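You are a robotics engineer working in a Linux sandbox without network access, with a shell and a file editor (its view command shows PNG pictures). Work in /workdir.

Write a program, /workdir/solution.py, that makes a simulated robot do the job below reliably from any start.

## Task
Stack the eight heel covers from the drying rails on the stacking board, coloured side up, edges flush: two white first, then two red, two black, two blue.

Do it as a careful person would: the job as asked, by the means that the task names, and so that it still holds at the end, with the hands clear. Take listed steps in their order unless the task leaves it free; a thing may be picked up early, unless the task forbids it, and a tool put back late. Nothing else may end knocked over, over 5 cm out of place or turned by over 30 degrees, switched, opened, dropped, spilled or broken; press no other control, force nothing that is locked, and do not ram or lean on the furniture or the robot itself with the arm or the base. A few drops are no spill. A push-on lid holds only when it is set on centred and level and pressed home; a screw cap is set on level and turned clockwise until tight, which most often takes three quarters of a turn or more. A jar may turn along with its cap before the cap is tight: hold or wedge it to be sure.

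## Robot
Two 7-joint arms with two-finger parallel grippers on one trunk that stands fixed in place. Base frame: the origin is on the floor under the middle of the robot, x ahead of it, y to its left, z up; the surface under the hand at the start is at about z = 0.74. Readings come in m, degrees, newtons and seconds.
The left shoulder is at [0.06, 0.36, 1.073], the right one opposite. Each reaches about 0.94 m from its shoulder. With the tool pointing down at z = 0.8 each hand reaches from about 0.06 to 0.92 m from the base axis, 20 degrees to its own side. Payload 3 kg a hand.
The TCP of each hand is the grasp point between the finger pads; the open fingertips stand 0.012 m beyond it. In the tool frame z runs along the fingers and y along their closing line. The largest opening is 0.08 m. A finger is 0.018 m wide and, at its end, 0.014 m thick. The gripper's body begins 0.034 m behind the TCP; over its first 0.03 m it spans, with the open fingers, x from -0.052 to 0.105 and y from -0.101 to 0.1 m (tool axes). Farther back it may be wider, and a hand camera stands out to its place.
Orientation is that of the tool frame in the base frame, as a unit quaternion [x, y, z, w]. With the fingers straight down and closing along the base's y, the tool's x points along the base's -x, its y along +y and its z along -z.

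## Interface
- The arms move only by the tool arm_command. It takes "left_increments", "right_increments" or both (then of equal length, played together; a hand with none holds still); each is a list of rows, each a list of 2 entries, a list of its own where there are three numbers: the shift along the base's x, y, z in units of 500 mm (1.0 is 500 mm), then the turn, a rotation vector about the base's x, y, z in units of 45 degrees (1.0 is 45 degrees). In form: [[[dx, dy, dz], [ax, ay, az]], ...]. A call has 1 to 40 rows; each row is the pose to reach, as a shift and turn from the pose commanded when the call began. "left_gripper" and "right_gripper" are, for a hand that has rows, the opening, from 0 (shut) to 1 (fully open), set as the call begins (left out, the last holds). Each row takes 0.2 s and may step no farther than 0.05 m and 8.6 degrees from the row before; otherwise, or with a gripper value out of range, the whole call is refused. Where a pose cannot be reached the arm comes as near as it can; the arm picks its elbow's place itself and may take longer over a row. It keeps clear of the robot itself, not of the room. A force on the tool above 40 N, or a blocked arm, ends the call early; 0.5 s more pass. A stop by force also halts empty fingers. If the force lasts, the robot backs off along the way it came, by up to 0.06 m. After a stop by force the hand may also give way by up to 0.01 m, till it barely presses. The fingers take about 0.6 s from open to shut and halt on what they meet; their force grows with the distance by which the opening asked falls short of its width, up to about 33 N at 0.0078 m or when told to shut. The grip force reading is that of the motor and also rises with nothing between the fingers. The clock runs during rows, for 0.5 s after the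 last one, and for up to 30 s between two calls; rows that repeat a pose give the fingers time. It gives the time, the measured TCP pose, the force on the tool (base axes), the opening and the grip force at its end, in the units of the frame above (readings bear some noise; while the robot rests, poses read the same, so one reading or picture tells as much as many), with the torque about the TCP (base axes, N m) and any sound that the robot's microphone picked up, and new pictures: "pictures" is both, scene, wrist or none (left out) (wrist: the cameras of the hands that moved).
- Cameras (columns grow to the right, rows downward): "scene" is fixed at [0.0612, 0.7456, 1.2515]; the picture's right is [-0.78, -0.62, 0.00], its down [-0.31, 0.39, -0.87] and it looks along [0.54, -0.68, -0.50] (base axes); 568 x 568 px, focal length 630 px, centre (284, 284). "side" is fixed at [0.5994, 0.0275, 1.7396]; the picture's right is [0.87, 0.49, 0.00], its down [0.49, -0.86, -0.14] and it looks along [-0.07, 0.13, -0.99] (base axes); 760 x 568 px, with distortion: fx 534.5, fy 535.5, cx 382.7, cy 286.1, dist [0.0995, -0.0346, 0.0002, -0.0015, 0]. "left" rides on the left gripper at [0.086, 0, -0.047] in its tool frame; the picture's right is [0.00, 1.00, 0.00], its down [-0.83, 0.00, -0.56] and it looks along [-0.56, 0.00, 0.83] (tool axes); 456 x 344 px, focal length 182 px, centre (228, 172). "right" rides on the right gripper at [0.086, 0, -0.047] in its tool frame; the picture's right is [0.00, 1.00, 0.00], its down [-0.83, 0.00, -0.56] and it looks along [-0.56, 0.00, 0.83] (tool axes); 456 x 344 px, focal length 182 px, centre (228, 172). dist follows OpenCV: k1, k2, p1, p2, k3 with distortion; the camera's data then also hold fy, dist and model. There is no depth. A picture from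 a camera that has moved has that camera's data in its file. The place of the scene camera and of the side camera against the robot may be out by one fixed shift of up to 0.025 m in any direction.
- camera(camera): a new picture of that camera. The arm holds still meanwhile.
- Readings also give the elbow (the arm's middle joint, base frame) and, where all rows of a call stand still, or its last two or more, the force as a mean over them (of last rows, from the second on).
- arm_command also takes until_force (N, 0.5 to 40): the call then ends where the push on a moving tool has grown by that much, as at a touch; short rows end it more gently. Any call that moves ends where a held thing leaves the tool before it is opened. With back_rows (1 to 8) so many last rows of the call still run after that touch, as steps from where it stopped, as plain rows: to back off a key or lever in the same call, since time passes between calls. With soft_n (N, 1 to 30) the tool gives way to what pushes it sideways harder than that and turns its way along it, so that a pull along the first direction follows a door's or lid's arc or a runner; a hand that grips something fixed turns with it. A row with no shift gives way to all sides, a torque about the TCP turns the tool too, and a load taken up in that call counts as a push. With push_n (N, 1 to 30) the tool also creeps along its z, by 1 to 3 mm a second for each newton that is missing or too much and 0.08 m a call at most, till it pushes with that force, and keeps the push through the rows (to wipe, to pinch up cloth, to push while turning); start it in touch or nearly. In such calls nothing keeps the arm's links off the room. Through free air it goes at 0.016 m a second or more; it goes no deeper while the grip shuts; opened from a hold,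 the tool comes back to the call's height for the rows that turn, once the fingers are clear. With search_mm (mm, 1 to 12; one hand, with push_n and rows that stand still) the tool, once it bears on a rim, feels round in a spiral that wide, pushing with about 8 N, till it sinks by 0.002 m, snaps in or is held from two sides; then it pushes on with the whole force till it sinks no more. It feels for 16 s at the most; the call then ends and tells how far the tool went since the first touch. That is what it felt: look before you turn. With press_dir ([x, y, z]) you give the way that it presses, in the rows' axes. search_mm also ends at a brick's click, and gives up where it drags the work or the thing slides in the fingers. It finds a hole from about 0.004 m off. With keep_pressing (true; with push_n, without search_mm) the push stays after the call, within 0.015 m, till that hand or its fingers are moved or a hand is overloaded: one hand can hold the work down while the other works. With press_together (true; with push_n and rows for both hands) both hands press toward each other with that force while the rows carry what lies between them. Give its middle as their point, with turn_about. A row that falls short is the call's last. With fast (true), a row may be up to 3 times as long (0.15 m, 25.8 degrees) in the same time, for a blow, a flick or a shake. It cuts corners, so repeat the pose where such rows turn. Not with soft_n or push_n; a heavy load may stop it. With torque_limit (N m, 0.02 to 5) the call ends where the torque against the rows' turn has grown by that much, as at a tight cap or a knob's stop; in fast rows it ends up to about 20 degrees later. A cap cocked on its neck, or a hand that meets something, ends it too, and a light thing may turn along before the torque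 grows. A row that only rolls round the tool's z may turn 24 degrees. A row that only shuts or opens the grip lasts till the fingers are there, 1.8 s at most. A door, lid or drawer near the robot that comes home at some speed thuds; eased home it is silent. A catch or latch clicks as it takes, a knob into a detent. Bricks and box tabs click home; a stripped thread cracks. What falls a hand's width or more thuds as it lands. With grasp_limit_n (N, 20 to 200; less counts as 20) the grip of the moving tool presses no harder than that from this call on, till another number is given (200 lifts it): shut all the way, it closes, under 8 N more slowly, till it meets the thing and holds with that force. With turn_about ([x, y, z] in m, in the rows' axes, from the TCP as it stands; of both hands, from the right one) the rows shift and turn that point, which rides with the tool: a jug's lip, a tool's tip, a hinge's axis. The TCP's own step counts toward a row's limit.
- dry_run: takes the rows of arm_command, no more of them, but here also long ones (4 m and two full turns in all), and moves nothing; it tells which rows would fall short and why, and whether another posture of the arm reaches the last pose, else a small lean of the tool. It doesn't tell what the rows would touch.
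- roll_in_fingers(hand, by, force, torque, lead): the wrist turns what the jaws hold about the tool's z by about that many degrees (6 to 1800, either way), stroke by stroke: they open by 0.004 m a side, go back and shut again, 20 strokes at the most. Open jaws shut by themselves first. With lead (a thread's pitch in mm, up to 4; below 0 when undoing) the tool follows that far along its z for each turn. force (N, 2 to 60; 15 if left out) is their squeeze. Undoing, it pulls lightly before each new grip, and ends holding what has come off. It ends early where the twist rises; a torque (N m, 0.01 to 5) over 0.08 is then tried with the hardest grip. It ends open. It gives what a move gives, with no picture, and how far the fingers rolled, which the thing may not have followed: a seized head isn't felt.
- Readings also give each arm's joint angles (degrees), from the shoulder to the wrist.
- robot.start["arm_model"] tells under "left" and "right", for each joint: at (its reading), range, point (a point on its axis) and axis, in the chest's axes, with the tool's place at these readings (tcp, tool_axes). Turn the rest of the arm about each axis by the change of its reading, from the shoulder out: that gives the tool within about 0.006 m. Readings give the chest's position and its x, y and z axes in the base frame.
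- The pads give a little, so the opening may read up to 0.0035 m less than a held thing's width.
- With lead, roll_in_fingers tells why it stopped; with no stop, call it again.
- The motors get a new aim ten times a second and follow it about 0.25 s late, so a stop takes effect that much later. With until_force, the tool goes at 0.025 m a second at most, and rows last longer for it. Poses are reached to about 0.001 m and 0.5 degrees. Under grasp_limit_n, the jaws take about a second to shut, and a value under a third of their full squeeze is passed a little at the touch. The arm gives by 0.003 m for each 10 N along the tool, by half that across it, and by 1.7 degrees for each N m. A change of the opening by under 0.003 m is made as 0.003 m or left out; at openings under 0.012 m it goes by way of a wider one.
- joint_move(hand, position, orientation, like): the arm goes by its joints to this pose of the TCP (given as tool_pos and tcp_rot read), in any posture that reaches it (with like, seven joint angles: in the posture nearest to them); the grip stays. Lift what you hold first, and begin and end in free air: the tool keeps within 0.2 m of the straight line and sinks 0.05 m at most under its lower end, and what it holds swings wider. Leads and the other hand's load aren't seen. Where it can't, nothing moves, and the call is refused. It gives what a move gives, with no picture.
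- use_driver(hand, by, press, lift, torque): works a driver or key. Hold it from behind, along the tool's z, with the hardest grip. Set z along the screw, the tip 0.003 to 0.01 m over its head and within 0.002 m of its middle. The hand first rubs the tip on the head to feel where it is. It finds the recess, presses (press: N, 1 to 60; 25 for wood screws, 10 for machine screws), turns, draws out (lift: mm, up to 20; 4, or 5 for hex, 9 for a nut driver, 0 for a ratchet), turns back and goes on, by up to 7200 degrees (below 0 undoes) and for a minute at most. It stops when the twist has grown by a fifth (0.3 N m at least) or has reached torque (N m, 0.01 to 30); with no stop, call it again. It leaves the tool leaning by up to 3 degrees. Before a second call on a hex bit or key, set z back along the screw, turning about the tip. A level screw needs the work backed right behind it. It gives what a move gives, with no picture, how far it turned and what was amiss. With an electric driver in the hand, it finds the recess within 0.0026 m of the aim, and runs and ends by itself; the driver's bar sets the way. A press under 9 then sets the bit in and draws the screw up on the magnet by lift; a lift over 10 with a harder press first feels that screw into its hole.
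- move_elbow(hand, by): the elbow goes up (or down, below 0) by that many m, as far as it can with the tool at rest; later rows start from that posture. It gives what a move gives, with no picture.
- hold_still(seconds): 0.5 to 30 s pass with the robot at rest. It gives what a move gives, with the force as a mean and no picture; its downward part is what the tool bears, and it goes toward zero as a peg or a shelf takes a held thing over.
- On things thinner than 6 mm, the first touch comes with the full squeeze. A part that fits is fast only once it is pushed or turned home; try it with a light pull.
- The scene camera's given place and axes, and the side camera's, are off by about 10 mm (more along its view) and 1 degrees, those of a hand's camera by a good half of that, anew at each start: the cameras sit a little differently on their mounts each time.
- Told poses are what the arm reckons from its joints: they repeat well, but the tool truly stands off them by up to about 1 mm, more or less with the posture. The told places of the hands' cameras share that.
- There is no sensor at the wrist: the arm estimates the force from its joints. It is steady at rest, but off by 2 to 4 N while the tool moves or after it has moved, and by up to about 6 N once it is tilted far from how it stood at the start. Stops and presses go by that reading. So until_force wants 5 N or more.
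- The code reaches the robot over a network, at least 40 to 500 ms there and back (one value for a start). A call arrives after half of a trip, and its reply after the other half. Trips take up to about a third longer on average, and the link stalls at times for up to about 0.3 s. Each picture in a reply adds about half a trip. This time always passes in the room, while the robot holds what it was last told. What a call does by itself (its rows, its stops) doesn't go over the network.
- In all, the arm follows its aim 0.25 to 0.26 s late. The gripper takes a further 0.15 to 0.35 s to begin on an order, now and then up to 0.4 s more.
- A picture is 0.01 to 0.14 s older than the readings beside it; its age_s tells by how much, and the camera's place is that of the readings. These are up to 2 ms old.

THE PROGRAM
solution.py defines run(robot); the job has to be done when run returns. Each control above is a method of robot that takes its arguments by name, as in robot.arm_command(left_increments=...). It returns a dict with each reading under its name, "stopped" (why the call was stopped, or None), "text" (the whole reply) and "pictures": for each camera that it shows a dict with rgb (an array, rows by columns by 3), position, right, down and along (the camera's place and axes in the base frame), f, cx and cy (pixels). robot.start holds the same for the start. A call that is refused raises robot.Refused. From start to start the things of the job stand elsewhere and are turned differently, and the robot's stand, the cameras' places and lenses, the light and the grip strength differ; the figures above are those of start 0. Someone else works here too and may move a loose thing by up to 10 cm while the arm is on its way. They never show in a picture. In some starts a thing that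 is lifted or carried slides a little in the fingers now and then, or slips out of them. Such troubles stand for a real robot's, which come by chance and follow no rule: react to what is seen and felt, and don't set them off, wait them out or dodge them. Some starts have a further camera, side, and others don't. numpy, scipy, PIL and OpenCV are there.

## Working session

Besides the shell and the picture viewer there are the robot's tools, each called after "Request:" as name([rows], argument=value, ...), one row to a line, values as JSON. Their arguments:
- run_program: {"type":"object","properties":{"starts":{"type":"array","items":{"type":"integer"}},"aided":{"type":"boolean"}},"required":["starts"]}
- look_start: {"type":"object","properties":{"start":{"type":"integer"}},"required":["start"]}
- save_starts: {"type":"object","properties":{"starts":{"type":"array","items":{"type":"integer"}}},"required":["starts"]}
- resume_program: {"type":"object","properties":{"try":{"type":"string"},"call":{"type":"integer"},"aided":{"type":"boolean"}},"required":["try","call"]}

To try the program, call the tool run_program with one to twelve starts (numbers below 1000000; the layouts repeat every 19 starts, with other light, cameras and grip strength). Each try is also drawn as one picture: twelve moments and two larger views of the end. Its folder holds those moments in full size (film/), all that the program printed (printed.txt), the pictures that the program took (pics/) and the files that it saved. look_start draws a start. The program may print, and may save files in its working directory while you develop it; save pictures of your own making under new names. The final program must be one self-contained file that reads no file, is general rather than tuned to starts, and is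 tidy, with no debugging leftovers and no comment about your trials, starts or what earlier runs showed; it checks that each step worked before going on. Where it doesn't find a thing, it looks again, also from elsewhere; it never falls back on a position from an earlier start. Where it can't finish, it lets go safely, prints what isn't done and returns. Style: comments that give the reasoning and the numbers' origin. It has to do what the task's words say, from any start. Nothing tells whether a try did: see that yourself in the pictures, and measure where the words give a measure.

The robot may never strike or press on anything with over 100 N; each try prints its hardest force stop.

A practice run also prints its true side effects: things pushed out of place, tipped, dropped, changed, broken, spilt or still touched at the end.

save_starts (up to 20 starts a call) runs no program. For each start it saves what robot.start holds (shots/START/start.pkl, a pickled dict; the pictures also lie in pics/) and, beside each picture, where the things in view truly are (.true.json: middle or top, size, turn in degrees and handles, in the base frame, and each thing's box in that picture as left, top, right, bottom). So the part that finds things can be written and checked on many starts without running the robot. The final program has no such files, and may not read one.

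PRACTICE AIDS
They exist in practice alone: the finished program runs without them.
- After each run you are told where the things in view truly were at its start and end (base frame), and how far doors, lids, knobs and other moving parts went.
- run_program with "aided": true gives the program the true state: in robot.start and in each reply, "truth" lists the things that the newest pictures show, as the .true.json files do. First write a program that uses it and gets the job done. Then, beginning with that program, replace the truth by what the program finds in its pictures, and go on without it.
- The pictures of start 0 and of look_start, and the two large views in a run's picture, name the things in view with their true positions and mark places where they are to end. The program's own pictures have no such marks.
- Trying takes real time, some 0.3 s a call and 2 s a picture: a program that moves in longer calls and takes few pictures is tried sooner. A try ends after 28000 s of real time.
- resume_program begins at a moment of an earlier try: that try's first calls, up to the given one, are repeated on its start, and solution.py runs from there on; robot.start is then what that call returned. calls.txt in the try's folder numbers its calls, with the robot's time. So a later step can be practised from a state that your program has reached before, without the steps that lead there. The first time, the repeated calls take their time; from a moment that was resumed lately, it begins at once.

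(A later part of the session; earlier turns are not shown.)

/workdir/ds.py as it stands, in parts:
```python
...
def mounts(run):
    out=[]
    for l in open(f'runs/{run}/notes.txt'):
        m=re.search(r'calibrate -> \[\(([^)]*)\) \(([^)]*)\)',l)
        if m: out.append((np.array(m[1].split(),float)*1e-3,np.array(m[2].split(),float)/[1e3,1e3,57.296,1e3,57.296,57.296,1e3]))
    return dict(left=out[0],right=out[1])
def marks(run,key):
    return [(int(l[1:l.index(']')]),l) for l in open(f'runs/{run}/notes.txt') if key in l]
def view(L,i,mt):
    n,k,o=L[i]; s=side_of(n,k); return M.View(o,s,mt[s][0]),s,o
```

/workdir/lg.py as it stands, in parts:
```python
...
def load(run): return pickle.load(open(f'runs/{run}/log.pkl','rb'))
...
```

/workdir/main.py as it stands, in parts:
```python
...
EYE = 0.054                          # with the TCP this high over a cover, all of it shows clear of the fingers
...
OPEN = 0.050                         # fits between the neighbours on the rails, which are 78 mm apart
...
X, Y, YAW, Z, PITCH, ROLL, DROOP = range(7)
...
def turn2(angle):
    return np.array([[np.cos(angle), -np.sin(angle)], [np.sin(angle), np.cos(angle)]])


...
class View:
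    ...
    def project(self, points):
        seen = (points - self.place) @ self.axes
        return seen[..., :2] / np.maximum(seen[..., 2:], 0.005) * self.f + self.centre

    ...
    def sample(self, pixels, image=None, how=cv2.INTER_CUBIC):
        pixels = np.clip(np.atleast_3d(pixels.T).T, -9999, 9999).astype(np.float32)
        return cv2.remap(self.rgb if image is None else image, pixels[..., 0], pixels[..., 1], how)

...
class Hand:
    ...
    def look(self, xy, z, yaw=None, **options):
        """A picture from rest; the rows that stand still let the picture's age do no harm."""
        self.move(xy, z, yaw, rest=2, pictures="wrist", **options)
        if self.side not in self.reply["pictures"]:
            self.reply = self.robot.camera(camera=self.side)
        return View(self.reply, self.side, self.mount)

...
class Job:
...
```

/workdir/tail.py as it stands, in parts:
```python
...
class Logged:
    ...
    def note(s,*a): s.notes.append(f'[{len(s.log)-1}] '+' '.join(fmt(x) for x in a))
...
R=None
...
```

```bash
cd /workdir && sed -n 420,820p main.py
```

```text
    def move(self, xy, z, yaw=None, step=0.035, rest=0, **options):
        """Go in a straight line, easing in and out. Tells whether the hand got there."""
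        place, yaw = np.array([xy[0], xy[1], z]), self.yaw if yaw is None else yaw
        for _ in range(2):
            start, start_yaw = self.place, self.yaw
            lean = (self.turn * pointing_down(start_yaw).inv()).as_rotvec()
            # The eased path is up to pi/2 times as fast as its mean; a row may turn by 8.6 degrees.
            count = max(np.linalg.norm(place - start) / step,
                        (abs(yaw - start_yaw) + np.linalg.norm(lean)) / np.radians(8))
            count = max(1, int(np.ceil(count * np.pi / 2)))
            shares = np.r_[0.5 - 0.5 * np.cos(np.pi * np.arange(1, count + 1) / count), np.ones(rest)]
            for part in np.array_split(shares, int(np.ceil(len(shares) / 40))):
                yaws = start_yaw + part * (yaw - start_yaw)
                self.send([start + s * (place - start) for s in part],
                          [Rot.from_rotvec(lean * (1 - s)) * pointing_down(a) for s, a in zip(part, yaws)], **options)
                self.yaw = yaws[-1]
                if self.reply["stopped"]:
                    self.take_measured_pose()  # after a stop, the robot counts from where it is
                    return False
            if np.linalg.norm(self.measured - place) < 1.5 * MM and \
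                    (self.measured_turn * self.turn.inv()).magnitude() < np.radians(1.2):
                return True
            self.take_measured_pose()
        return False

    def settle(self, xy, z):
        """Reach a height more exactly than the arm does by itself, by aiming off by what it misses."""
        aim = z + 0.5 * MM
        for _ in range(6):
            self.move(xy, aim, step=0.004, rest=2)
            if abs(self.measured[2] - z) < 0.15 * MM:
                return
            aim -= 0.7 * (self.measured[2] - z)

    def set_gap(self, gap):
        self.send([self.place], [self.turn], gap)

    def rise(self, z=CARRY):
        if self.place[2] < z:
            self.move(self.place, z, step=0.012)

    def feel_height(self, pose, gap):
        """The height of the surface under the fingertips, by touch."""
        self.move(pose, pose[Z] + TIP + 0.008, self.yaw_along(pose), gap=gap)
        self.move(pose, pose[Z] + TIP - 0.006, step=0.003, until_force=TOUCH)
        height = self.measured[2] - TIP
        self.rise()
        return height

    def look(self, xy, z, yaw=None, **options):
        """A picture from rest; the rows that stand still let the picture's age do no harm."""
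        self.move(xy, z, yaw, rest=2, pictures="wrist", **options)
        if self.side not in self.reply["pictures"]:
            self.reply = self.robot.camera(camera=self.side)
        return View(self.reply, self.side, self.mount)

    def look_at(self, pose, turn=0.0, **options):
        """The view from straight above. Picking and laying both go by it, so its errors cancel."""
        return self.look(pose, pose[Z] + EYE, self.yaw_along(pose, turn), **options)

    def park(self):
        """Up and out to its own side, clear of the racks and of the other hand's work."""
        self.rise()
        self.move([0.42, self.sign * 0.46], 0.97, 0.0)


# ---------------------------------------------------------------------------------------------
# The job

@dataclass(eq=False)
class Cover:
    colour: str
    pose: np.ndarray   # where it was last seen
    rest: np.ndarray   # where it can be put down: the last place where it lay across the rails
    slack: float = 3 * MM  # how far off it may seem to sit in the fingers; well held, it reads up to 2.5 mm


class Job:
    def __init__(self, robot):
        self.right, self.left = Hand(robot, "right"), Hand(robot, "left")
        self.active = None   # the one hand that is over the work
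        self.loose = []      # the covers found that are not yet on the stack
        self.stacked = 0
        self.held = None
        self.grip_yaw = 0.0  # the wrist's angle when the held cover was picked

    def do(self):
        self.right.park()
        self.left.park()
        for hand in (self.left, self.right):
            self.get_ready(hand)
            self.survey(hand, self.rack_views(hand)[:1], on_rails=True)
        while self.stacked < len(ORDER):
            for hand in (self.right, self.left):
                self.survey(hand, self.rack_views(hand))
            due = [cover for cover in self.loose if cover.colour == ORDER[self.stacked]]
            if not due:
                raise Trouble(f"no {ORDER[self.stacked]} cover is to be found")
            # Of two covers of a colour, the one that spares a change of hands goes first.
            self.stack(min(due, key=lambda cover: self.hand_for(cover) is not self.active))

    def use(self, hand):
        if self.active not in (None, hand):
            self.active.park()
        self.active = hand

    def hand_for(self, cover):
        return self.left if cover.rest[Y] > self.left.target[Y] else self.right

    def missing(self):
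        """The colours of the covers that are neither on the stack nor known to lie elsewhere."""
        wanted = ORDER[self.stacked:]
        for cover in self.loose:
            wanted.remove(cover.colour)
        return wanted

    def layer(self, hand, count):
        """The pose of the top face of a stack of so many covers."""
        return flat_pose(*hand.target[:3], hand.target[Z] + count * LEATHER)

    @property
    def top_colour(self):
        return ORDER[self.stacked - 1] if self.stacked else "wood"

    def over_stack(self, pose):
        """Whether fingers that take a cover at this pose could touch the stack or its place."""
        face = place_points(self.layer(self.active, 0), INSIDE)[:, :2]
        return np.linalg.norm(face - pose[:2], axis=1).min() < 0.04

    def across_rails(self, pose):
        return abs(pose[Z] - RAILS - LEATHER) < 0.004 and abs(np.sin(pose[YAW])) < 0.35 and not self.over_stack(pose)

    # Finding the board and the covers

    def find_stack(self, hand):
        """Colour and rough pose of the stack or the bare outline: the contour with the board around it."""
        self.use(hand)
        hand.rise()
        known = [(h.target[:2], 0.92) for h in (hand, self.left) if h.target is not None][:1]
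        for xy, z in known + [([x, y], 0.98) for y in (0.03, -0.10, 0.16) for x in (0.47, 0.57, 0.38)]:
            view = hand.look(xy, z, 0.0, gap=OPEN)
            for colour, pose in contours(view, [BOARD + self.stacked * LEATHER], STRAYED):
                if board_around(view, pose, 0.008):
                    return colour, pose
        raise Trouble("the stacking board is not to be seen")

    def get_ready(self, hand):
        """Feel the board's height, calibrate the hand's camera on the outline and take its pose."""
        for _ in range(3):
            pose = flat_pose(*self.find_stack(hand)[1][:3], BOARD)
            first = hand.look(pose, 0.90, 0.0)
            rough = search(first, BOARD, pose[:2], (0.03, 0.03), 1)
            if not rough:
                continue
            pose = rough[0]
            pose[Z] = hand.feel_height(pose, OPEN)
            if abs(pose[Z] - BOARD) > 0.003:
                continue
            # Shifts and turns to both sides tell the camera's place from its tilt.
            views = [hand.look(pose[:2] + shift, BOARD + height, np.radians(yaw), gap=0.08)
                     for shift, height, yaw in (([0.01, 0.04], 0.055, 0), ([-0.02, 0.01], 0.065, 55),
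                                                ([-0.02, -0.01], 0.065, -55), ([0.01, -0.04], 0.055, 0))]
            result = calibrate([first] + views, pose)
            if result:
                hand.mount, hand.target = result
                if self.aim(hand, "wood", hand.target):
                    return
        raise Trouble(f"the {hand.side} camera could not be calibrated")

    def aim(self, hand, colour, rough):
        """Take the stack's exact pose as this hand's target. Tells whether it was seen."""
        for _ in range(3):
            guess = flat_pose(*rough[:3], hand.target[Z] + self.stacked * LEATHER)
            rough = best_fit(hand.look_at(guess, gap=OPEN), guess, colour, STACKED)
            if rough is None:
                return False
            if mismatch(rough, guess) < 0.005:
                hand.target[:3] = rough[:3]
                return True
        return False

    def aim_anew(self, hand):
        """Find the stack again after it has been moved."""
        for _ in range(3):
            if self.aim(hand, *self.find_stack(hand)):
                return
        raise Trouble("the stack is not to be made out")

    def rack_views(self, hand):
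        """Where to look from for this hand's covers. A rack reaches to about 0.4 m beside the board."""
        x, y = hand.target[:2]
        return [[min(x + dx, 0.62), y + hand.sign * dy] for dy in (0.27, 0.10, 0.38) for dx in (-0.03, -0.14, 0.05)]

    def survey(self, hand, places, on_rails=False):
        """Look from high up, from one place after the other, for as long as covers are missing."""
        def is_new(cover):
            known = [c.pose for c in self.loose if c.colour == cover.colour] + [hand.target]
            return cover.colour in self.missing() and all(mismatch(cover.pose, p) > NEAR for p in known)

        heights, spread = ([RAILS + LEATHER], LYING) if on_rails else ([RAILS + LEATHER, BOARD, BENCH], STRAYED)
        for xy in places:
            if not self.missing():
                return
            self.use(hand)
            hand.rise()
            for colour, pose in contours(hand.look(xy, 0.98, 0.0, gap=OPEN), heights, spread):
                cover = Cover(colour, pose, pose)
                # From so high up a shadow may pass for a cover, so what lies in an odd place gets a close look.
                if is_new(cover) and (on_rails or self.locate(hand, cover) and is_new(cover)):
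                    self.loose.append(cover)

    def look_for(self, hand, cover):
        """Find a cover that is not where it was last seen."""
        others = [c for c in self.loose if c is not cover]
        self.loose = list(others)
        self.survey(hand, sorted(self.rack_views(hand), key=lambda xy: np.linalg.norm(xy - cover.pose[:2])))
        found = [c for c in self.loose if c not in others and c.colour == cover.colour]
        if found:
            cover.pose = found[0].pose
            self.loose.remove(found[0])
        else:
            # It may have fallen right onto the stack, where only the height tells it from one of its own colour.
            cover.pose = self.layer(hand, self.stacked + 1)
            if hand.feel_height(cover.pose, gap=0.0) < cover.pose[Z] - LEATHER / 3:
                raise Trouble(f"a {cover.colour} cover is lost")
        self.loose.append(cover)

    def locate(self, hand, cover):
        """Bring the hand over a cover and take its exact pose. Tells whether it was there."""
        hand.rise()
        for _ in range(3):
            guess = cover.pose.copy()
            if self.across_rails(guess):
                guess[Z:] = hand.target[Z] + RAILS - BOARD + LEATHER, 0, 0, 1.5 * MM  # the tips droop a little
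            view = hand.look_at(guess, gap=OPEN)
            pose = best_fit(view, guess, cover.colour, LYING if self.across_rails(guess) else STRAYED)
            if pose is None:
                return False
            cover.pose = pose
            if mismatch(pose, guess) < 0.009:
                if self.across_rails(pose):
                    cover.rest = pose
                return True
        return False

    # Handling one cover

    def stack(self, cover):
        """Get one cover onto the stack. After any mishap it is looked for and taken up afresh."""
        hand = self.hand_for(cover)
        self.use(hand)
        for _ in range(14):
            if mismatch(cover.pose, hand.target) < NEAR and self.lies_flush(hand, cover):
                self.loose.remove(cover)
                self.stacked += 1
                return
            if not self.locate(hand, cover):
                self.look_for(hand, cover)
                continue
            turn, direct = self.next_turn(hand, cover)
            if self.pick(hand, cover, turn):
                if direct:
                    self.lay(hand, cover, turn)
                else:
                    self.put_back(hand, turn)
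        raise Trouble(f"a {cover.colour} cover could not be stacked")

    def next_turn(self, hand, cover):
        """By how much to turn a cover next, and whether it can then go straight onto the stack.

        Turned by more than a quarter turn, the leather twists in the fingers and cannot be laid exactly.
        So it is first hung on the rails the other way round and picked afresh, as is one that has strayed.
        """
        needed = wrap(hand.target[YAW] - cover.pose[YAW])
        if self.across_rails(cover.rest) and not self.across_rails(cover.pose):
            return wrap(2 * (cover.rest[YAW] - cover.pose[YAW])) / 2, False
        if abs(needed) <= np.pi / 2:
            return needed, True
        return (-hand.sign * np.pi if self.across_rails(cover.pose) else np.sign(needed) * np.pi / 2), False

    def pick(self, hand, cover, turn):
        """Take a cover by the edges of its waist and lift it. Tells whether it is held."""
        pose, top = cover.pose, self.layer(hand, self.stacked)
        yaw = hand.yaw_along(pose, turn)
        if self.stacked and self.over_stack(pose):
            # The fingertips stay just above the stack, or they would take that along.
            hand.move(pose, top[Z] + TIP + 0.010, yaw, step=0.015)
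            hand.settle(pose, top[Z] + TIP + 0.2 * MM)
        else:
            # On the rails they go a little below the cover's face; elsewhere they feel for what it lies on.
            depth = DEPTH if pose[Z] > RAILS - 0.003 else 0.010
            if not hand.move(pose, pose[Z] + TIP - depth, yaw, step=0.012, rest=2, until_force=TOUCH):
                if hand.measured[2] - TIP > pose[Z] + 0.004:
                    return False
                hand.move(pose, hand.measured[2] + 0.3 * MM)
        hand.set_gap(GRIP)
        self.held, self.grip_yaw = cover, hand.yaw
        if not self.still_held(hand, hand.look(pose, CARRY, step=0.012)):
            self.put_back(hand, 0.0 if self.across_rails(pose) else turn)
        return self.held is not None

    def still_held(self, hand, view):
        """Whether the cover is in the fingers and has not slid.

        Neither the opening nor the grip force tells whether such soft leather is held.
        """
        cover = self.held
        yaw = cover.pose[YAW] + (hand.yaw - self.grip_yaw) * OVERTURN
        guess = flat_pose(*view.tcp[:2], yaw, view.tcp[2] - TIP) + ARCHED
        pose, share = fit(view, guess, cover.colour, HELD, (12, 7, 4, 2.5), self.twin(hand, cover))
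        # The fingers and the picture's rim hide two fifths of the edge.
        if share < 0.28 or face_colour(view, pose) != cover.colour:
            return False
        if mismatch(pose, guess) > cover.slack:
            cover.slack += 0.5 * MM  # what comes back at every pick is no slide but the way this piece bends
            return False
        return True

    def twin(self, hand, cover):
        """The pose of the stack's top face if it has this cover's colour."""
        return self.layer(hand, self.stacked) if cover.colour == self.top_colour else None

    def put_back(self, hand, turn=0.0):
        """Lay the held cover on its resting place, turned by so much from how it was picked."""
        cover = self.held
        hand.rise()
        hand.move(cover.rest, CARRY, self.grip_yaw + turn / OVERTURN)
        hand.move(cover.rest, cover.rest[Z] + TIP + (-DEPTH if self.across_rails(cover.rest) else CLEAR),
                  step=0.012, rest=1)
        hand.set_gap(OPEN)
        self.held = None
        cover.pose = flat_pose(*cover.rest[:2], wrap(cover.pose[YAW] + turn), cover.rest[Z])

    def lay(self, hand, cover, turn):
        """Carry the held cover to the stack and lay it on top. If anything is amiss, it is put back."""
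        top = self.layer(hand, self.stacked)
        # From beside the stack, where the held cover does not hide it, see that it has not been moved.
        # That side is the one away from the wall, unless both are much the same.
        beside = turn2(top[YAW]) @ [0, 0.07]
        beside *= -np.sign(beside[0]) if abs(beside[0]) > 0.015 else hand.sign * np.sign(beside[1])
        view = hand.look(top[:2] + beside, CARRY, self.grip_yaw + turn / OVERTURN)
        if not self.still_held(hand, view):
            return self.put_back(hand)
        pose, share = fit(view, top, self.top_colour, STACKED, (7, 4, 2.5, 2))
        if share < 0.45 or mismatch(pose, top) > 0.005:  # seen so slantwise, its sides are worth up to 4 mm
            self.put_back(hand)
            return self.aim_anew(hand)
        if not (self.still_held(hand, hand.look(top, CARRY)) and self.lower(hand, top)):
            return self.put_back(hand)
        hand.set_gap(OPEN)
        self.held = None
        cover.pose = self.layer(hand, self.stacked + 1)

    def lower(self, hand, top):
        return hand.move(point_of(top, 0, SPRING), top[Z] + TIP + CLEAR, step=0.012, rest=2)

    def lies_flush(self, hand, cover):
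        """Whether the cover lies on the stack and flush with it."""
        wanted = self.layer(hand, self.stacked + 1)
        hand.rise(ABOVE_RAILS)
        # The stack's own sides and the drawn line can mislead one view, so a fault has to show from three.
        for aside in (0, 0.015, -0.015):
            view = hand.look(point_of(wanted, 0, aside), wanted[Z] + EYE, hand.yaw_along(wanted), gap=OPEN)
            if not board_around(view, wanted, 0.006):
                self.aim_anew(hand)
                self.look_for(hand, cover)
                return False
            # On a cover of its own colour the fit may take that one's edge, so the board all round counts too.
            pose, share = fit(view, wanted, cover.colour, STACKED)
            if share > 0.6 and face_colour(view, pose) == cover.colour and mismatch(pose, wanted) < FLUSH \
                    and not sticks_out(view, wanted):
                return True
        return False

    def clear_hands(self):
        if self.held:
            self.put_back(self.active)
        if self.active:
            self.active.park()


def run(robot):
    job = Job(robot)
    try:
        job.do()
        print("All eight covers are stacked.")
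    except (Trouble, robot.Refused) as why:
        print(f"Not done ({why}). Still to be stacked: {', '.join(ORDER[job.stacked:])}.")
    job.clear_hands()
```

```bash
cd /workdir && cat tail.py; echo ------; cat t12.py; echo ------; cat ds.py; echo ------; cat x2.py; echo -----; cat mk.sh; echo ----; cat ev.py
```

```text
# ======== development only ========
import pickle, traceback, time
class Logged:
    def __init__(s,r): s._r=r; s.log=[('start',{},r.start)]; s.start=r.start; s.Refused=r.Refused; s.notes=[]
    def __getattr__(s,n):
        f=getattr(s._r,n)
        def g(**k):
            o=f(**k); s.log.append((n,k,o))
            if o['stopped']: s.note('STOP',o['stopped'][:100])
            return o
        return g
    def note(s,*a): s.notes.append(f'[{len(s.log)-1}] '+' '.join(fmt(x) for x in a))
    def save(s):
        pickle.dump(s.log,open('log.pkl','wb')); open('notes.txt','w').write('\n'.join(s.notes)+'\n')
def fmt(x):
    if isinstance(x,np.ndarray):
        if x.shape==(7,): x=x*[1e3,1e3,57.296,1e3,57.296,57.296,1e3]
        elif x.shape==(3,): x=x*[1e3,1e3,57.296]
        else: x=x*1e3
        return '('+' '.join('%.1f'%v for v in x.ravel())+')'
    if isinstance(x,(tuple,list)): return '['+' '.join(fmt(v) for v in x)+']'
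    if isinstance(x,float): return '%.2f'%x
    if isinstance(x,Hand): return x.side
    if isinstance(x,Cover): return x.colour+fmt(x.pose)
    if isinstance(x,View) or callable(x): return ''
    return str(x)
def rel(p,ref):
    d=p-ref; d[:2]=turn2(-ref[YAW])@d[:2]; d[2]=wrap(d[2]); return d
def tpose(t):
    k=np.array(t['own_corners']); v=k[2]-k[1]+k[3]-k[0]; yaw=np.arctan2(v[1],v[0])
    c=(k[:,:2].sum(0)+np.array(t['centre'][:2]))/5+turn2(yaw)@[0,0.0100]
    return flat_pose(c[0],c[1],yaw,t['centre'][2])
R=None
def spy(owner,name,how='ret'):
    f=getattr(owner,name) if owner else globals()[name]
    def g(*a,**k):
        if how=='pre': R.note('>',name,*a[1:3])
        o=f(*a,**k)
        if how=='ret': R.note(name,'->',o)
        elif how=='fit' and traceback.extract_stack()[-2].name not in('contours','<listcomp>','calibrate'):
            R.note('   fit',traceback.extract_stack()[-2].name,a[2],rel(o[0],a[1]),o[1],'mm %.1f'%(1e3*mismatch(o[0],a[1])))
        return o
    if owner: setattr(owner,name,g)
    else: globals()[name]=g
for n in ('stack','aim_anew','look_for','put_back'): spy(Job,n,'pre')
for n in ('find_stack','aim','locate','pick','still_held','lies_flush'): spy(Job,n)
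spy(None,'fit','fit'); spy(None,'contours'); spy(None,'calibrate')
real_run=run
def run(robot):
    global R
    R=Logged(robot)
    try: real_run(R)
    finally:
        R.note('clock',float(R.log[-1][2]['clock'])); R.save()
------
from ds import *
import glob
from PIL import Image
true={304:-1.7,305:-.5,306:.2,307:1.1,308:-1.1,309:1.0,310:-1.8,311:.35,312:1.1,313:.4}
ims=[]
def pads(v,tool,gap):
    # the face of each pad that looks at the camera, mapped to the tool's y (columns) and z (rows)
    ys=np.arange(-0.006,0.024,0.00025); zs=np.arange(-0.010,0.014,0.00025)
    out=[]
    for sg in (1,-1):
        Yg,Zg=np.meshgrid(sg*(gap/2+ys),zs); P=np.dstack([np.full_like(Yg,0.009),Yg,Zg])
        out.append(v.sample(v.project(v.tcp+tool.apply(P.reshape(-1,3)).reshape(P.shape))))
    return out
for k in (304,307,310,313):
    run='016_start%d'%k; L=load(run); mt=mounts(run)
    for i,l in marks(run,'aim ->'):
        v,s,o=view(L,i,mt); a,b=pads(v,Rot.from_quat(o[s+'_tcp_rot']),o[s+'_finger_gap'])
        ims.append(np.hstack([b[:,::-1],a]))
im=np.vstack([np.hstack(ims[j:j+2]) for j in range(0,8,2)])
Image.fromarray(np.clip(im*1.5,0,255).astype(np.uint8)).resize((im.shape[1]*2,im.shape[0]*2)).save('v.png')
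------
"""offline datasets from logged aided runs"""
import re,pickle,numpy as np
import main as M
from lg import load, side_of
from main import *
exec('def tpose'+open('tail.py').read().split('def tpose')[1].split('R=None')[0])
def rel(p,ref):
    d=p-ref; d[:2]=turn2(-ref[YAW])@d[:2]; d[2]=wrap(d[2]); return d
def mounts(run):
    out=[]
    for l in open(f'runs/{run}/notes.txt'):
        m=re.search(r'calibrate -> \[\(([^)]*)\) \(([^)]*)\)',l)
        if m: out.append((np.array(m[1].split(),float)*1e-3,np.array(m[2].split(),float)/[1e3,1e3,57.296,1e3,57.296,57.296,1e3]))
    return dict(left=out[0],right=out[1])
def marks(run,key):
    return [(int(l[1:l.index(']')]),l) for l in open(f'runs/{run}/notes.txt') if key in l]
def view(L,i,mt):
    n,k,o=L[i]; s=side_of(n,k); return M.View(o,s,mt[s][0]),s,o
------

# experiment: the robot lets go by itself at chosen places, or grips off the middle
import os
PLAN=PLAN_
def truth_near(job,hand,tag):
    o=R.log[-1][2]
    T=[t for t in o.get('truth',[]) if t['name']=='heel cover' and np.linalg.norm(np.array(t['centre'][:2])-hand.target[:2])<0.12]
    T.sort(key=lambda t:t['centre'][2]+np.mean(np.array(t['own_corners'])[:,2]))
    R.note('  TRUE',tag,' '.join(fmt(np.r_[rel(tpose(t),hand.target)[:3]]) for t in T[-3:]))
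_lay,_lower,_fl=Job.lay,Job.lower,Job.lies_flush
def lay(self,hand,cover,turn):
    p=PLAN.get(self.stacked)
    if p and p[0]=='drop':
        del PLAN[self.stacked]; R.note('  INJECT',str(p))
        xy=hand.place[:2]+p[1]*(hand.target[:2]-hand.place[:2])+p[2]
        hand.move(xy,CARRY,self.grip_yaw+turn*p[1]); hand.set_gap(0.045); hand.set_gap(GRIP)
    return _lay(self,hand,cover,turn)
def lower(self,hand,top):
    p=PLAN.get(self.stacked)
    if p and p[0]=='slide':
        del PLAN[self.stacked]; R.note('  INJECT',str(p)); e=p[1]
        return hand.move(point_of(top,e[0]*MM,e[1]*MM+SPRING),top[Z]+TIP+CLEAR,hand.yaw+np.radians(e[2]),step=0.012,rest=2)
    return _lower(self,hand,top)
def fl(self,hand,cover):
    ok=_fl(self,hand,cover); truth_near(self,hand,str(ok)); return ok
Job.lay,Job.lower,Job.lies_flush=lay,lower,fl
-----
#!/bin/sh
# mk.sh 'PLAN'
( cat main.py tail.py; echo "PLAN_=$1"; cat x2.py ) > solution.py && python -c "import solution"
----
"""summary of runs from their notes"""
import sys,glob,re
for d in sorted(glob.glob(f'runs/{sys.argv[1]}_*')):
    N=open(d+'/notes.txt').read().split('\n')
    H=[float(l.split()[-1]) for l in N if 'fit still_held' in l]; Hs=[float(l.split()[-3]) for l in N if 'fit still_held' in l]
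    S=[float(l.split()[-1]) for l in N if 'fit lay' in l]; Ss=[float(l.split()[-3]) for l in N if 'fit lay' in l]
    F=[]
    for j,l in enumerate(N):
        if 'lies_flush ->' in l:
            i=l[:l.index(']')+1]; f=[x for x in N[:j] if x.startswith(i) and 'fit lies_flush' in x]
            if f: F.append(max(f,key=lambda x:float(x.split()[-3])).split()[-1])
    odd=[l[:40] for l in N if re.search(r'-> False|aim_anew|look_for',l)]
    print(d[5:],'held %.1f/%.2f'%(max(H),min(Hs)),'side %.1f/%.2f'%(max(S),min(Ss)),'flush',' '.join(F),N[-2],odd[:6])
```

```bash
cd /workdir && cat > t13.py <<'E'
from ds import *
import glob
from scipy.ndimage import gaussian_filter1d
true={304:-1.7,305:-.5,306:.2,307:1.1,308:-1.1,309:1.0,310:-1.8,311:.35,312:1.1,313:.4}
def pad_edges(v,tool,gap):
    ys=np.arange(0.004,0.015,0.0001); zs=np.arange(-0.003,0.009,0.0005)
    out=[]
    for sg in (1,-1):
        Yg,Zg=np.meshgrid(sg*(gap/2+ys),zs); P=np.dstack([np.full_like(Yg,0.009),Yg,Zg])
        im=v.sample(v.project(v.tcp+tool.apply(P.reshape(-1,3)).reshape(P.shape))).sum(2)
        prof=gaussian_filter1d(im.mean(0),4,order=1)
        out.append(ys[prof.argmax()])
    return np.array(out)
for k in true:
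    run='016_start%d'%k; L=load(run); mt=mounts(run)
    row={}
    for i,l in marks(run,'aim ->'):
        v,s,o=view(L,i,mt); e=pad_edges(v,Rot.from_quat(o[s+'_tcp_rot']),o[s+'_finger_gap'])*1e3
        tool=Rot.from_quat(o[s+'_tcp_rot']); ty=tool.apply([0,1,0])[:2]
        cy=turn2(mt[s][1][YAW])@[0,1]
        row[s]=(e,(e[0]-e[1])/2,round(float(ty@cy)))
    l,r=row['left'],row['right']
    print(k,'true L-R',true[k],'| L',np.round(l[0],1),'off %.2f sg %d'%l[1:],'| R',np.round(r[0],1),'off %.2f sg %d'%r[1:],'| pred %.2f'%(l[1]*l[2]-r[1]*r[2]))
E
python t13.py
```

```text
304 true L-R -1.7 | L [9.8 9.3] off 0.25 sg -1 | R [ 8.7 10.1] off -0.70 sg -1 | pred -0.95
305 true L-R -0.5 | L [9.3 9.6] off -0.15 sg 1 | R [9.2 9.5] off -0.15 sg 1 | pred 0.00
306 true L-R 0.2 | L [9.8 9.2] off 0.30 sg 1 | R [9.7 9.3] off 0.20 sg 1 | pred 0.10
307 true L-R 1.1 | L [9.5 9.7] off -0.10 sg 1 | R [9.3 9.7] off -0.20 sg 1 | pred 0.10
308 true L-R -1.1 | L [9.7 9.5] off 0.10 sg -1 | R [9.1 9.6] off -0.25 sg -1 | pred -0.35
309 true L-R 1.0 | L [9.5 9.2] off 0.15 sg 1 | R [9.1 9.7] off -0.30 sg 1 | pred 0.45
310 true L-R -1.8 | L [9.8 8.7] off 0.55 sg -1 | R [9.4 9. ] off 0.20 sg -1 | pred -0.35
311 true L-R 0.35 | L [9.5 9.5] off 0.00 sg -1 | R [9.4 9.3] off 0.05 sg -1 | pred 0.05
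312 true L-R 1.1 | L [ 9. 10.] off -0.50 sg 1 | R [9.1 9.8] off -0.35 sg 1 | pred -0.15
313 true L-R 0.4 | L [10.   9.8] off 0.10 sg -1 | R [9.5 9.7] off -0.10 sg -1 | pred -0.20
```

```bash
cd /workdir && ls runs/016_start304 runs | head -80; cat lg.py; sed -n 1,70p runs/016_start310/notes.txt | cut -c1-190
```

```text
runs:
002_start4
003_start0
004_start0
004_start7
005_start0
006_start0
007_start16
007_start3
008_start3
009_start19
009_start22
010_start22
011_start22
012_start41
013_start101
013_start102
013_start103
013_start104
013_start105
013_start106
014_start201
014_start202
014_start203
014_start204
014_start205
014_start206
014_start207
014_start208
015_start205
015_start207
016_start304
016_start305
016_start306
016_start307
016_start308
016_start309
016_start310
016_start311
016_start312
016_start313

runs/016_start304:
calls.txt
film
film.png
log.pkl
notes.txt
pics
printed.txt
solution.py
import pickle,sys,numpy as np
from scipy.spatial.transform import Rotation as Rot
from PIL import Image,ImageDraw
def load(run): return pickle.load(open(f'runs/{run}/log.pkl','rb'))
def side_of(n,k): return 'left' if ('left_increments' in k or k.get('camera')=='left') else 'right'
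def show(run,ids,cols=4,sc=1.0,crop=None,out='v.png'):
    L=load(run); ims=[]
    for i in ids:
        n,k,o=L[i]; s=side_of(n,k)
        if s not in o['pictures']: continue
        im=Image.fromarray(o['pictures'][s]['rgb'])
        if crop: im=im.crop(crop)
        im=im.resize((int(im.width*sc),int(im.height*sc)),Image.LANCZOS); ImageDraw.Draw(im).text((3,3),f'{i} {s}',fill=(255,255,0)); ims.append(im)
    w,h=ims[0].size; M=Image.new('RGB',(w*cols,h*((len(ims)+cols-1)//cols)))
    for i,im in enumerate(ims): M.paste(im,((i%cols)*w,(i//cols)*h))
    M.save(out)
def calls(run,a,b):
    L=load(run)
    for i in range(a,min(b,len(L))):
        n,k,o=L[i]; s=side_of(n,k); e=(Rot.from_quat(o[s+'_tcp_rot'])*Rot.from_quat([0,1,0,0]).inv()).as_euler('zyx',degrees=True)
        print(i,o['clock'],s,len(k.get(s+'_increments',[])),np.round(np.array(o[s+'_tool_pos'])*1e3,1),np.round(e,1),o[s+'_finger_gap'],o[s+'_joint angles'][6],o[s+'_ft_force'],(o['stopped'] or '')[:90])
[3] contours -> [[wood (671.9 60.3 168.9 758.9 0.4 0.4 0.2)] [black (654.6 263.8 -0.7 761.0 0.8 0.4 1.3)] [white (656.4 -45.5 1.7 762.4 0.4 0.6 2.3)] [black (660.2 -129.8 2.6 759.6 1.5 2.7 -
[3] find_stack -> [wood (671.9 60.3 168.9 758.9 0.4 0.4 0.2)]
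[6] STOP stopped in row 7 (left hand): the force on the tool changed by as much as was asked; the commanded p
[11] calibrate -> [(-4.3 -2.8 2.7 -6.6 2.9 4.1) (673.7 56.1 168.8 755.8 0.0 0.0 0.0)]
[12]    fit tried wood (-0.3 -0.2 -0.1 0.0 -0.0 -0.0 -0.0) 1.00 mm 0.4
[12] aim -> True
[14] contours -> [[white (644.8 405.9 0.4 771.5 0.2 0.2 0.8)] [blue (645.5 327.8 0.4 770.8 0.0 0.1 0.7)] [red (644.0 483.7 0.5 771.7 0.1 -0.0 0.6)] [black (646.2 249.5 0.5 770.5 -0.3 0.4 0.8
[16] contours -> [[wood (670.2 56.0 168.0 759.7 0.1 0.1 0.1)] [white (642.0 -46.5 -0.2 777.0 -1.0 -1.1 1.5)] [black (649.3 -139.0 -0.4 762.8 0.9 -1.5 3.7)] [black (650.8 262.9 -0.8 762.0 -3.
[16] find_stack -> [wood (670.2 56.0 168.0 759.7 0.1 0.1 0.1)]
[19] STOP stopped in row 8 (right hand): the force on the tool changed by as much as was asked; the commanded 
[24] calibrate -> [(-2.5 -4.0 5.4 -17.1 8.1 -2.5) (673.3 55.0 168.6 755.3 0.0 0.0 0.0)]
[25]    fit tried wood (0.0 -0.1 -0.0 0.0 -0.0 -0.0 -0.0) 1.00 mm 0.1
[25] aim -> True
[27] contours -> [[white (644.5 -47.3 0.2 771.0 0.2 0.3 0.7)] [red (645.2 -203.5 0.4 770.5 -0.0 0.1 0.9)] [blue (645.9 -281.9 0.2 770.4 -0.3 0.1 1.5)] [black (645.0 -125.2 0.4 769.9 -0.0 0.3
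[27] > stack white(644.5 -47.3 0.2 771.0 0.2 0.3 0.7)
[28]    fit tried white (0.3 -0.2 0.1 -0.0 0.3 -0.3 0.2) 1.00 mm 0.6
[28] locate -> True
[31]    fit still_held white (0.1 0.9 -0.3 0.1 -0.0 -1.5 0.5) 0.52 mm 1.3
[31] still_held -> True
[31] pick -> True
[31] > put_back right 3.14
[36]    fit tried white (1.7 3.7 1.1 0.7 -0.3 0.0 0.2) 1.00 mm 5.5
[36] locate -> True
[39]    fit still_held white (-0.1 1.0 0.9 -0.2 -0.8 -0.9 0.1) 0.53 mm 2.1
[39] still_held -> True
[39] pick -> True
[40]    fit still_held white (-0.0 1.3 0.5 -0.2 -1.4 -1.5 -0.2) 0.53 mm 2.0
[40] still_held -> True
[40]    fit lay wood (0.2 -0.1 0.1 0.0 -0.0 0.0 -0.0) 0.83 mm 0.2
[41]    fit still_held white (0.0 1.1 0.6 0.0 -1.4 -1.2 -0.2) 0.53 mm 1.9
[41] still_held -> True
[45]    fit lies_flush white (-0.5 0.8 0.1 0.0 -0.0 0.0 -0.0) 0.99 mm 1.1
[45] lies_flush -> True
[45] > stack white(644.8 405.9 0.4 771.5 0.2 0.2 0.8)
[48]    fit tried white (-0.0 -0.1 0.0 -0.1 0.3 -0.2 0.1) 1.00 mm 0.2
[48] locate -> True
[51]    fit still_held white (-0.4 1.0 0.0 -0.6 -0.7 -1.0 0.1) 0.53 mm 1.1
[51] still_held -> True
[51] pick -> True
[51] > put_back left -3.14
[56]    fit tried white (0.9 2.9 -2.0 -0.5 -0.3 -0.3 -0.2) 1.00 mm 5.4
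[56] locate -> True
[59]    fit still_held white (0.2 0.0 0.1 -1.0 -0.1 -1.8 0.2) 0.53 mm 0.3
[59] still_held -> True
[59] pick -> True
[60]    fit still_held white (0.4 0.1 0.4 -0.4 0.2 -1.0 -0.2) 0.52 mm 0.8
[60] still_held -> True
[60]    fit lay white (-0.3 0.6 -0.1 -0.0 -0.0 0.0 -0.0) 0.86 mm 0.8
[61]    fit still_held white (0.2 0.0 0.3 -0.4 0.0 -0.6 0.0) 0.46 mm 0.5
[61] still_held -> True
[65]    fit lies_flush white (0.4 -0.0 0.1 -0.0 0.0 -0.0 0.0) 1.00 mm 0.5
[65] lies_flush -> True
[65] > stack red(644.0 483.7 0.5 771.7 0.1 -0.0 0.6)
[67]    fit tried red (0.8 -0.0 -0.1 -0.1 0.3 -0.2 0.2) 1.00 mm 0.9
[67] locate -> True
[70]    fit still_held red (0.5 0.4 -0.3 -0.2 -0.7 0.4 0.2) 0.55 mm 0.9
[70] still_held -> True
[70] pick -> True
[70] > put_back left -3.14
[75]    fit tried red (1.3 2.1 -0.6 -0.7 -0.4 -0.5 -0.0) 1.00 mm 3.1
[75] locate -> True
[78]    fit still_held red (-0.5 -0.1 0.6 0.2 0.4 0.1 0.2) 0.56 mm 0.9
[78] still_held -> True
[78] pick -> True
[79]    fit still_held red (-0.2 0.3 0.6 0.4 0.6 0.1 0.2) 0.51 mm 1.1
[79] still_held -> True
[79]    fit lay white (0.2 -0.4 0.1 -0.0 0.0 0.0 0.0) 0.86 mm 0.5
[80]    fit still_held red (0.0 0.2 0.7 0.3 0.6 0.4 0.1) 0.53 mm 1.1
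[80] still_held -> True
[84]    fit lies_flush red (-0.2 -0.6 0.3 0.0 -0.0 -0.0 -0.0) 1.00 mm 1.0
```

```bash
cd /workdir && cat > x3.py <<'E'

# experiment: a ring of views over the outline after the calibration
_gr=Job.get_ready
def gr(self,hand):
    _gr(self,hand)
    for a in (-60,-30,0,30,60,90,120,150,180):
        hand.look(hand.target,hand.target[Z]+EYE,-hand.sign*np.radians(a),gap=OPEN); R.note('RING',hand.side,a)
    hand.look(hand.target,hand.target[Z]+EYE,0.0)
Job.get_ready=gr
E
cat main.py tail.py x3.py > solution.py && python -c "import solution"; python - <<'E'
from ds import *
L=load('013_start101')
for n,k,o in L[::-1]:
    if o.get('truth'):
        for t in o['truth'][:12]: print({a:b for a,b in t.items() if a not in('own_corners',)})
        break
E
```

```text
{'name': 'heel cover', 'centre': [0.645, 0.395, 0.77], 'corners': [[0.574, 0.39, 0.769], [0.578, 0.379, 0.769], [0.712, 0.379, 0.769], [0.716, 0.39, 0.769]], 'top_z': 0.771, 'lies_open': 1.0}
{'name': 'heel cover', 'centre': [0.641, -0.04, 0.77], 'corners': [[0.574, -0.027, 0.768], [0.57, -0.038, 0.768], [0.712, -0.033, 0.77], [0.707, -0.022, 0.77]], 'top_z': 0.771, 'lies_open': 1.0}
{'name': 'heel cover', 'centre': [0.645, 0.473, 0.77], 'corners': [[0.574, 0.468, 0.769], [0.578, 0.457, 0.769], [0.712, 0.457, 0.769], [0.716, 0.468, 0.769]], 'top_z': 0.771, 'lies_open': 1.0}
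{'name': 'heel cover', 'centre': [0.645, -0.213, 0.77], 'corners': [[0.574, -0.218, 0.769], [0.578, -0.229, 0.769], [0.712, -0.229, 0.769], [0.716, -0.218, 0.769]], 'top_z': 0.771, 'lies_open': 1.0}
{'name': 'heel cover', 'centre': [0.645, 0.239, 0.77], 'corners': [[0.574, 0.234, 0.769], [0.578, 0.223, 0.769], [0.712, 0.223, 0.769], [0.716, 0.234, 0.769]], 'top_z': 0.771, 'lies_open': 1.0}
{'name': 'heel cover', 'centre': [0.645, -0.135, 0.77], 'corners': [[0.574, -0.14, 0.769], [0.578, -0.151, 0.769], [0.712, -0.151, 0.769], [0.716, -0.14, 0.769]], 'top_z': 0.771, 'lies_open': 1.0}
{'name': 'heel cover', 'centre': [0.645, 0.317, 0.77], 'corners': [[0.574, 0.312, 0.769], [0.578, 0.301, 0.769], [0.712, 0.301, 0.769], [0.716, 0.312, 0.769]], 'top_z': 0.771, 'lies_open': 1.0}
{'name': 'heel cover', 'centre': [0.645, -0.291, 0.77], 'corners': [[0.574, -0.296, 0.769], [0.578, -0.307, 0.769], [0.712, -0.307, 0.769], [0.716, -0.296, 0.769]], 'top_z': 0.771, 'lies_open': 1.0}
{'name': 'stacking board', 'centre': [0.675, 0.062, 0.747], 'size': [0.12, 0.19, 0.015], 'yaw': 78.0, 'tilt': 0, 'foot_top_z': [0.74, 0.755]}
{'name': 'silver trim plate', 'centre': [0.465, 0.84, 0.744], 'size': [0.034, 0.034, 0.008], 'yaw': -112.0, 'tilt': 0, 'foot_top_z': [0.74, 0.748]}
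```

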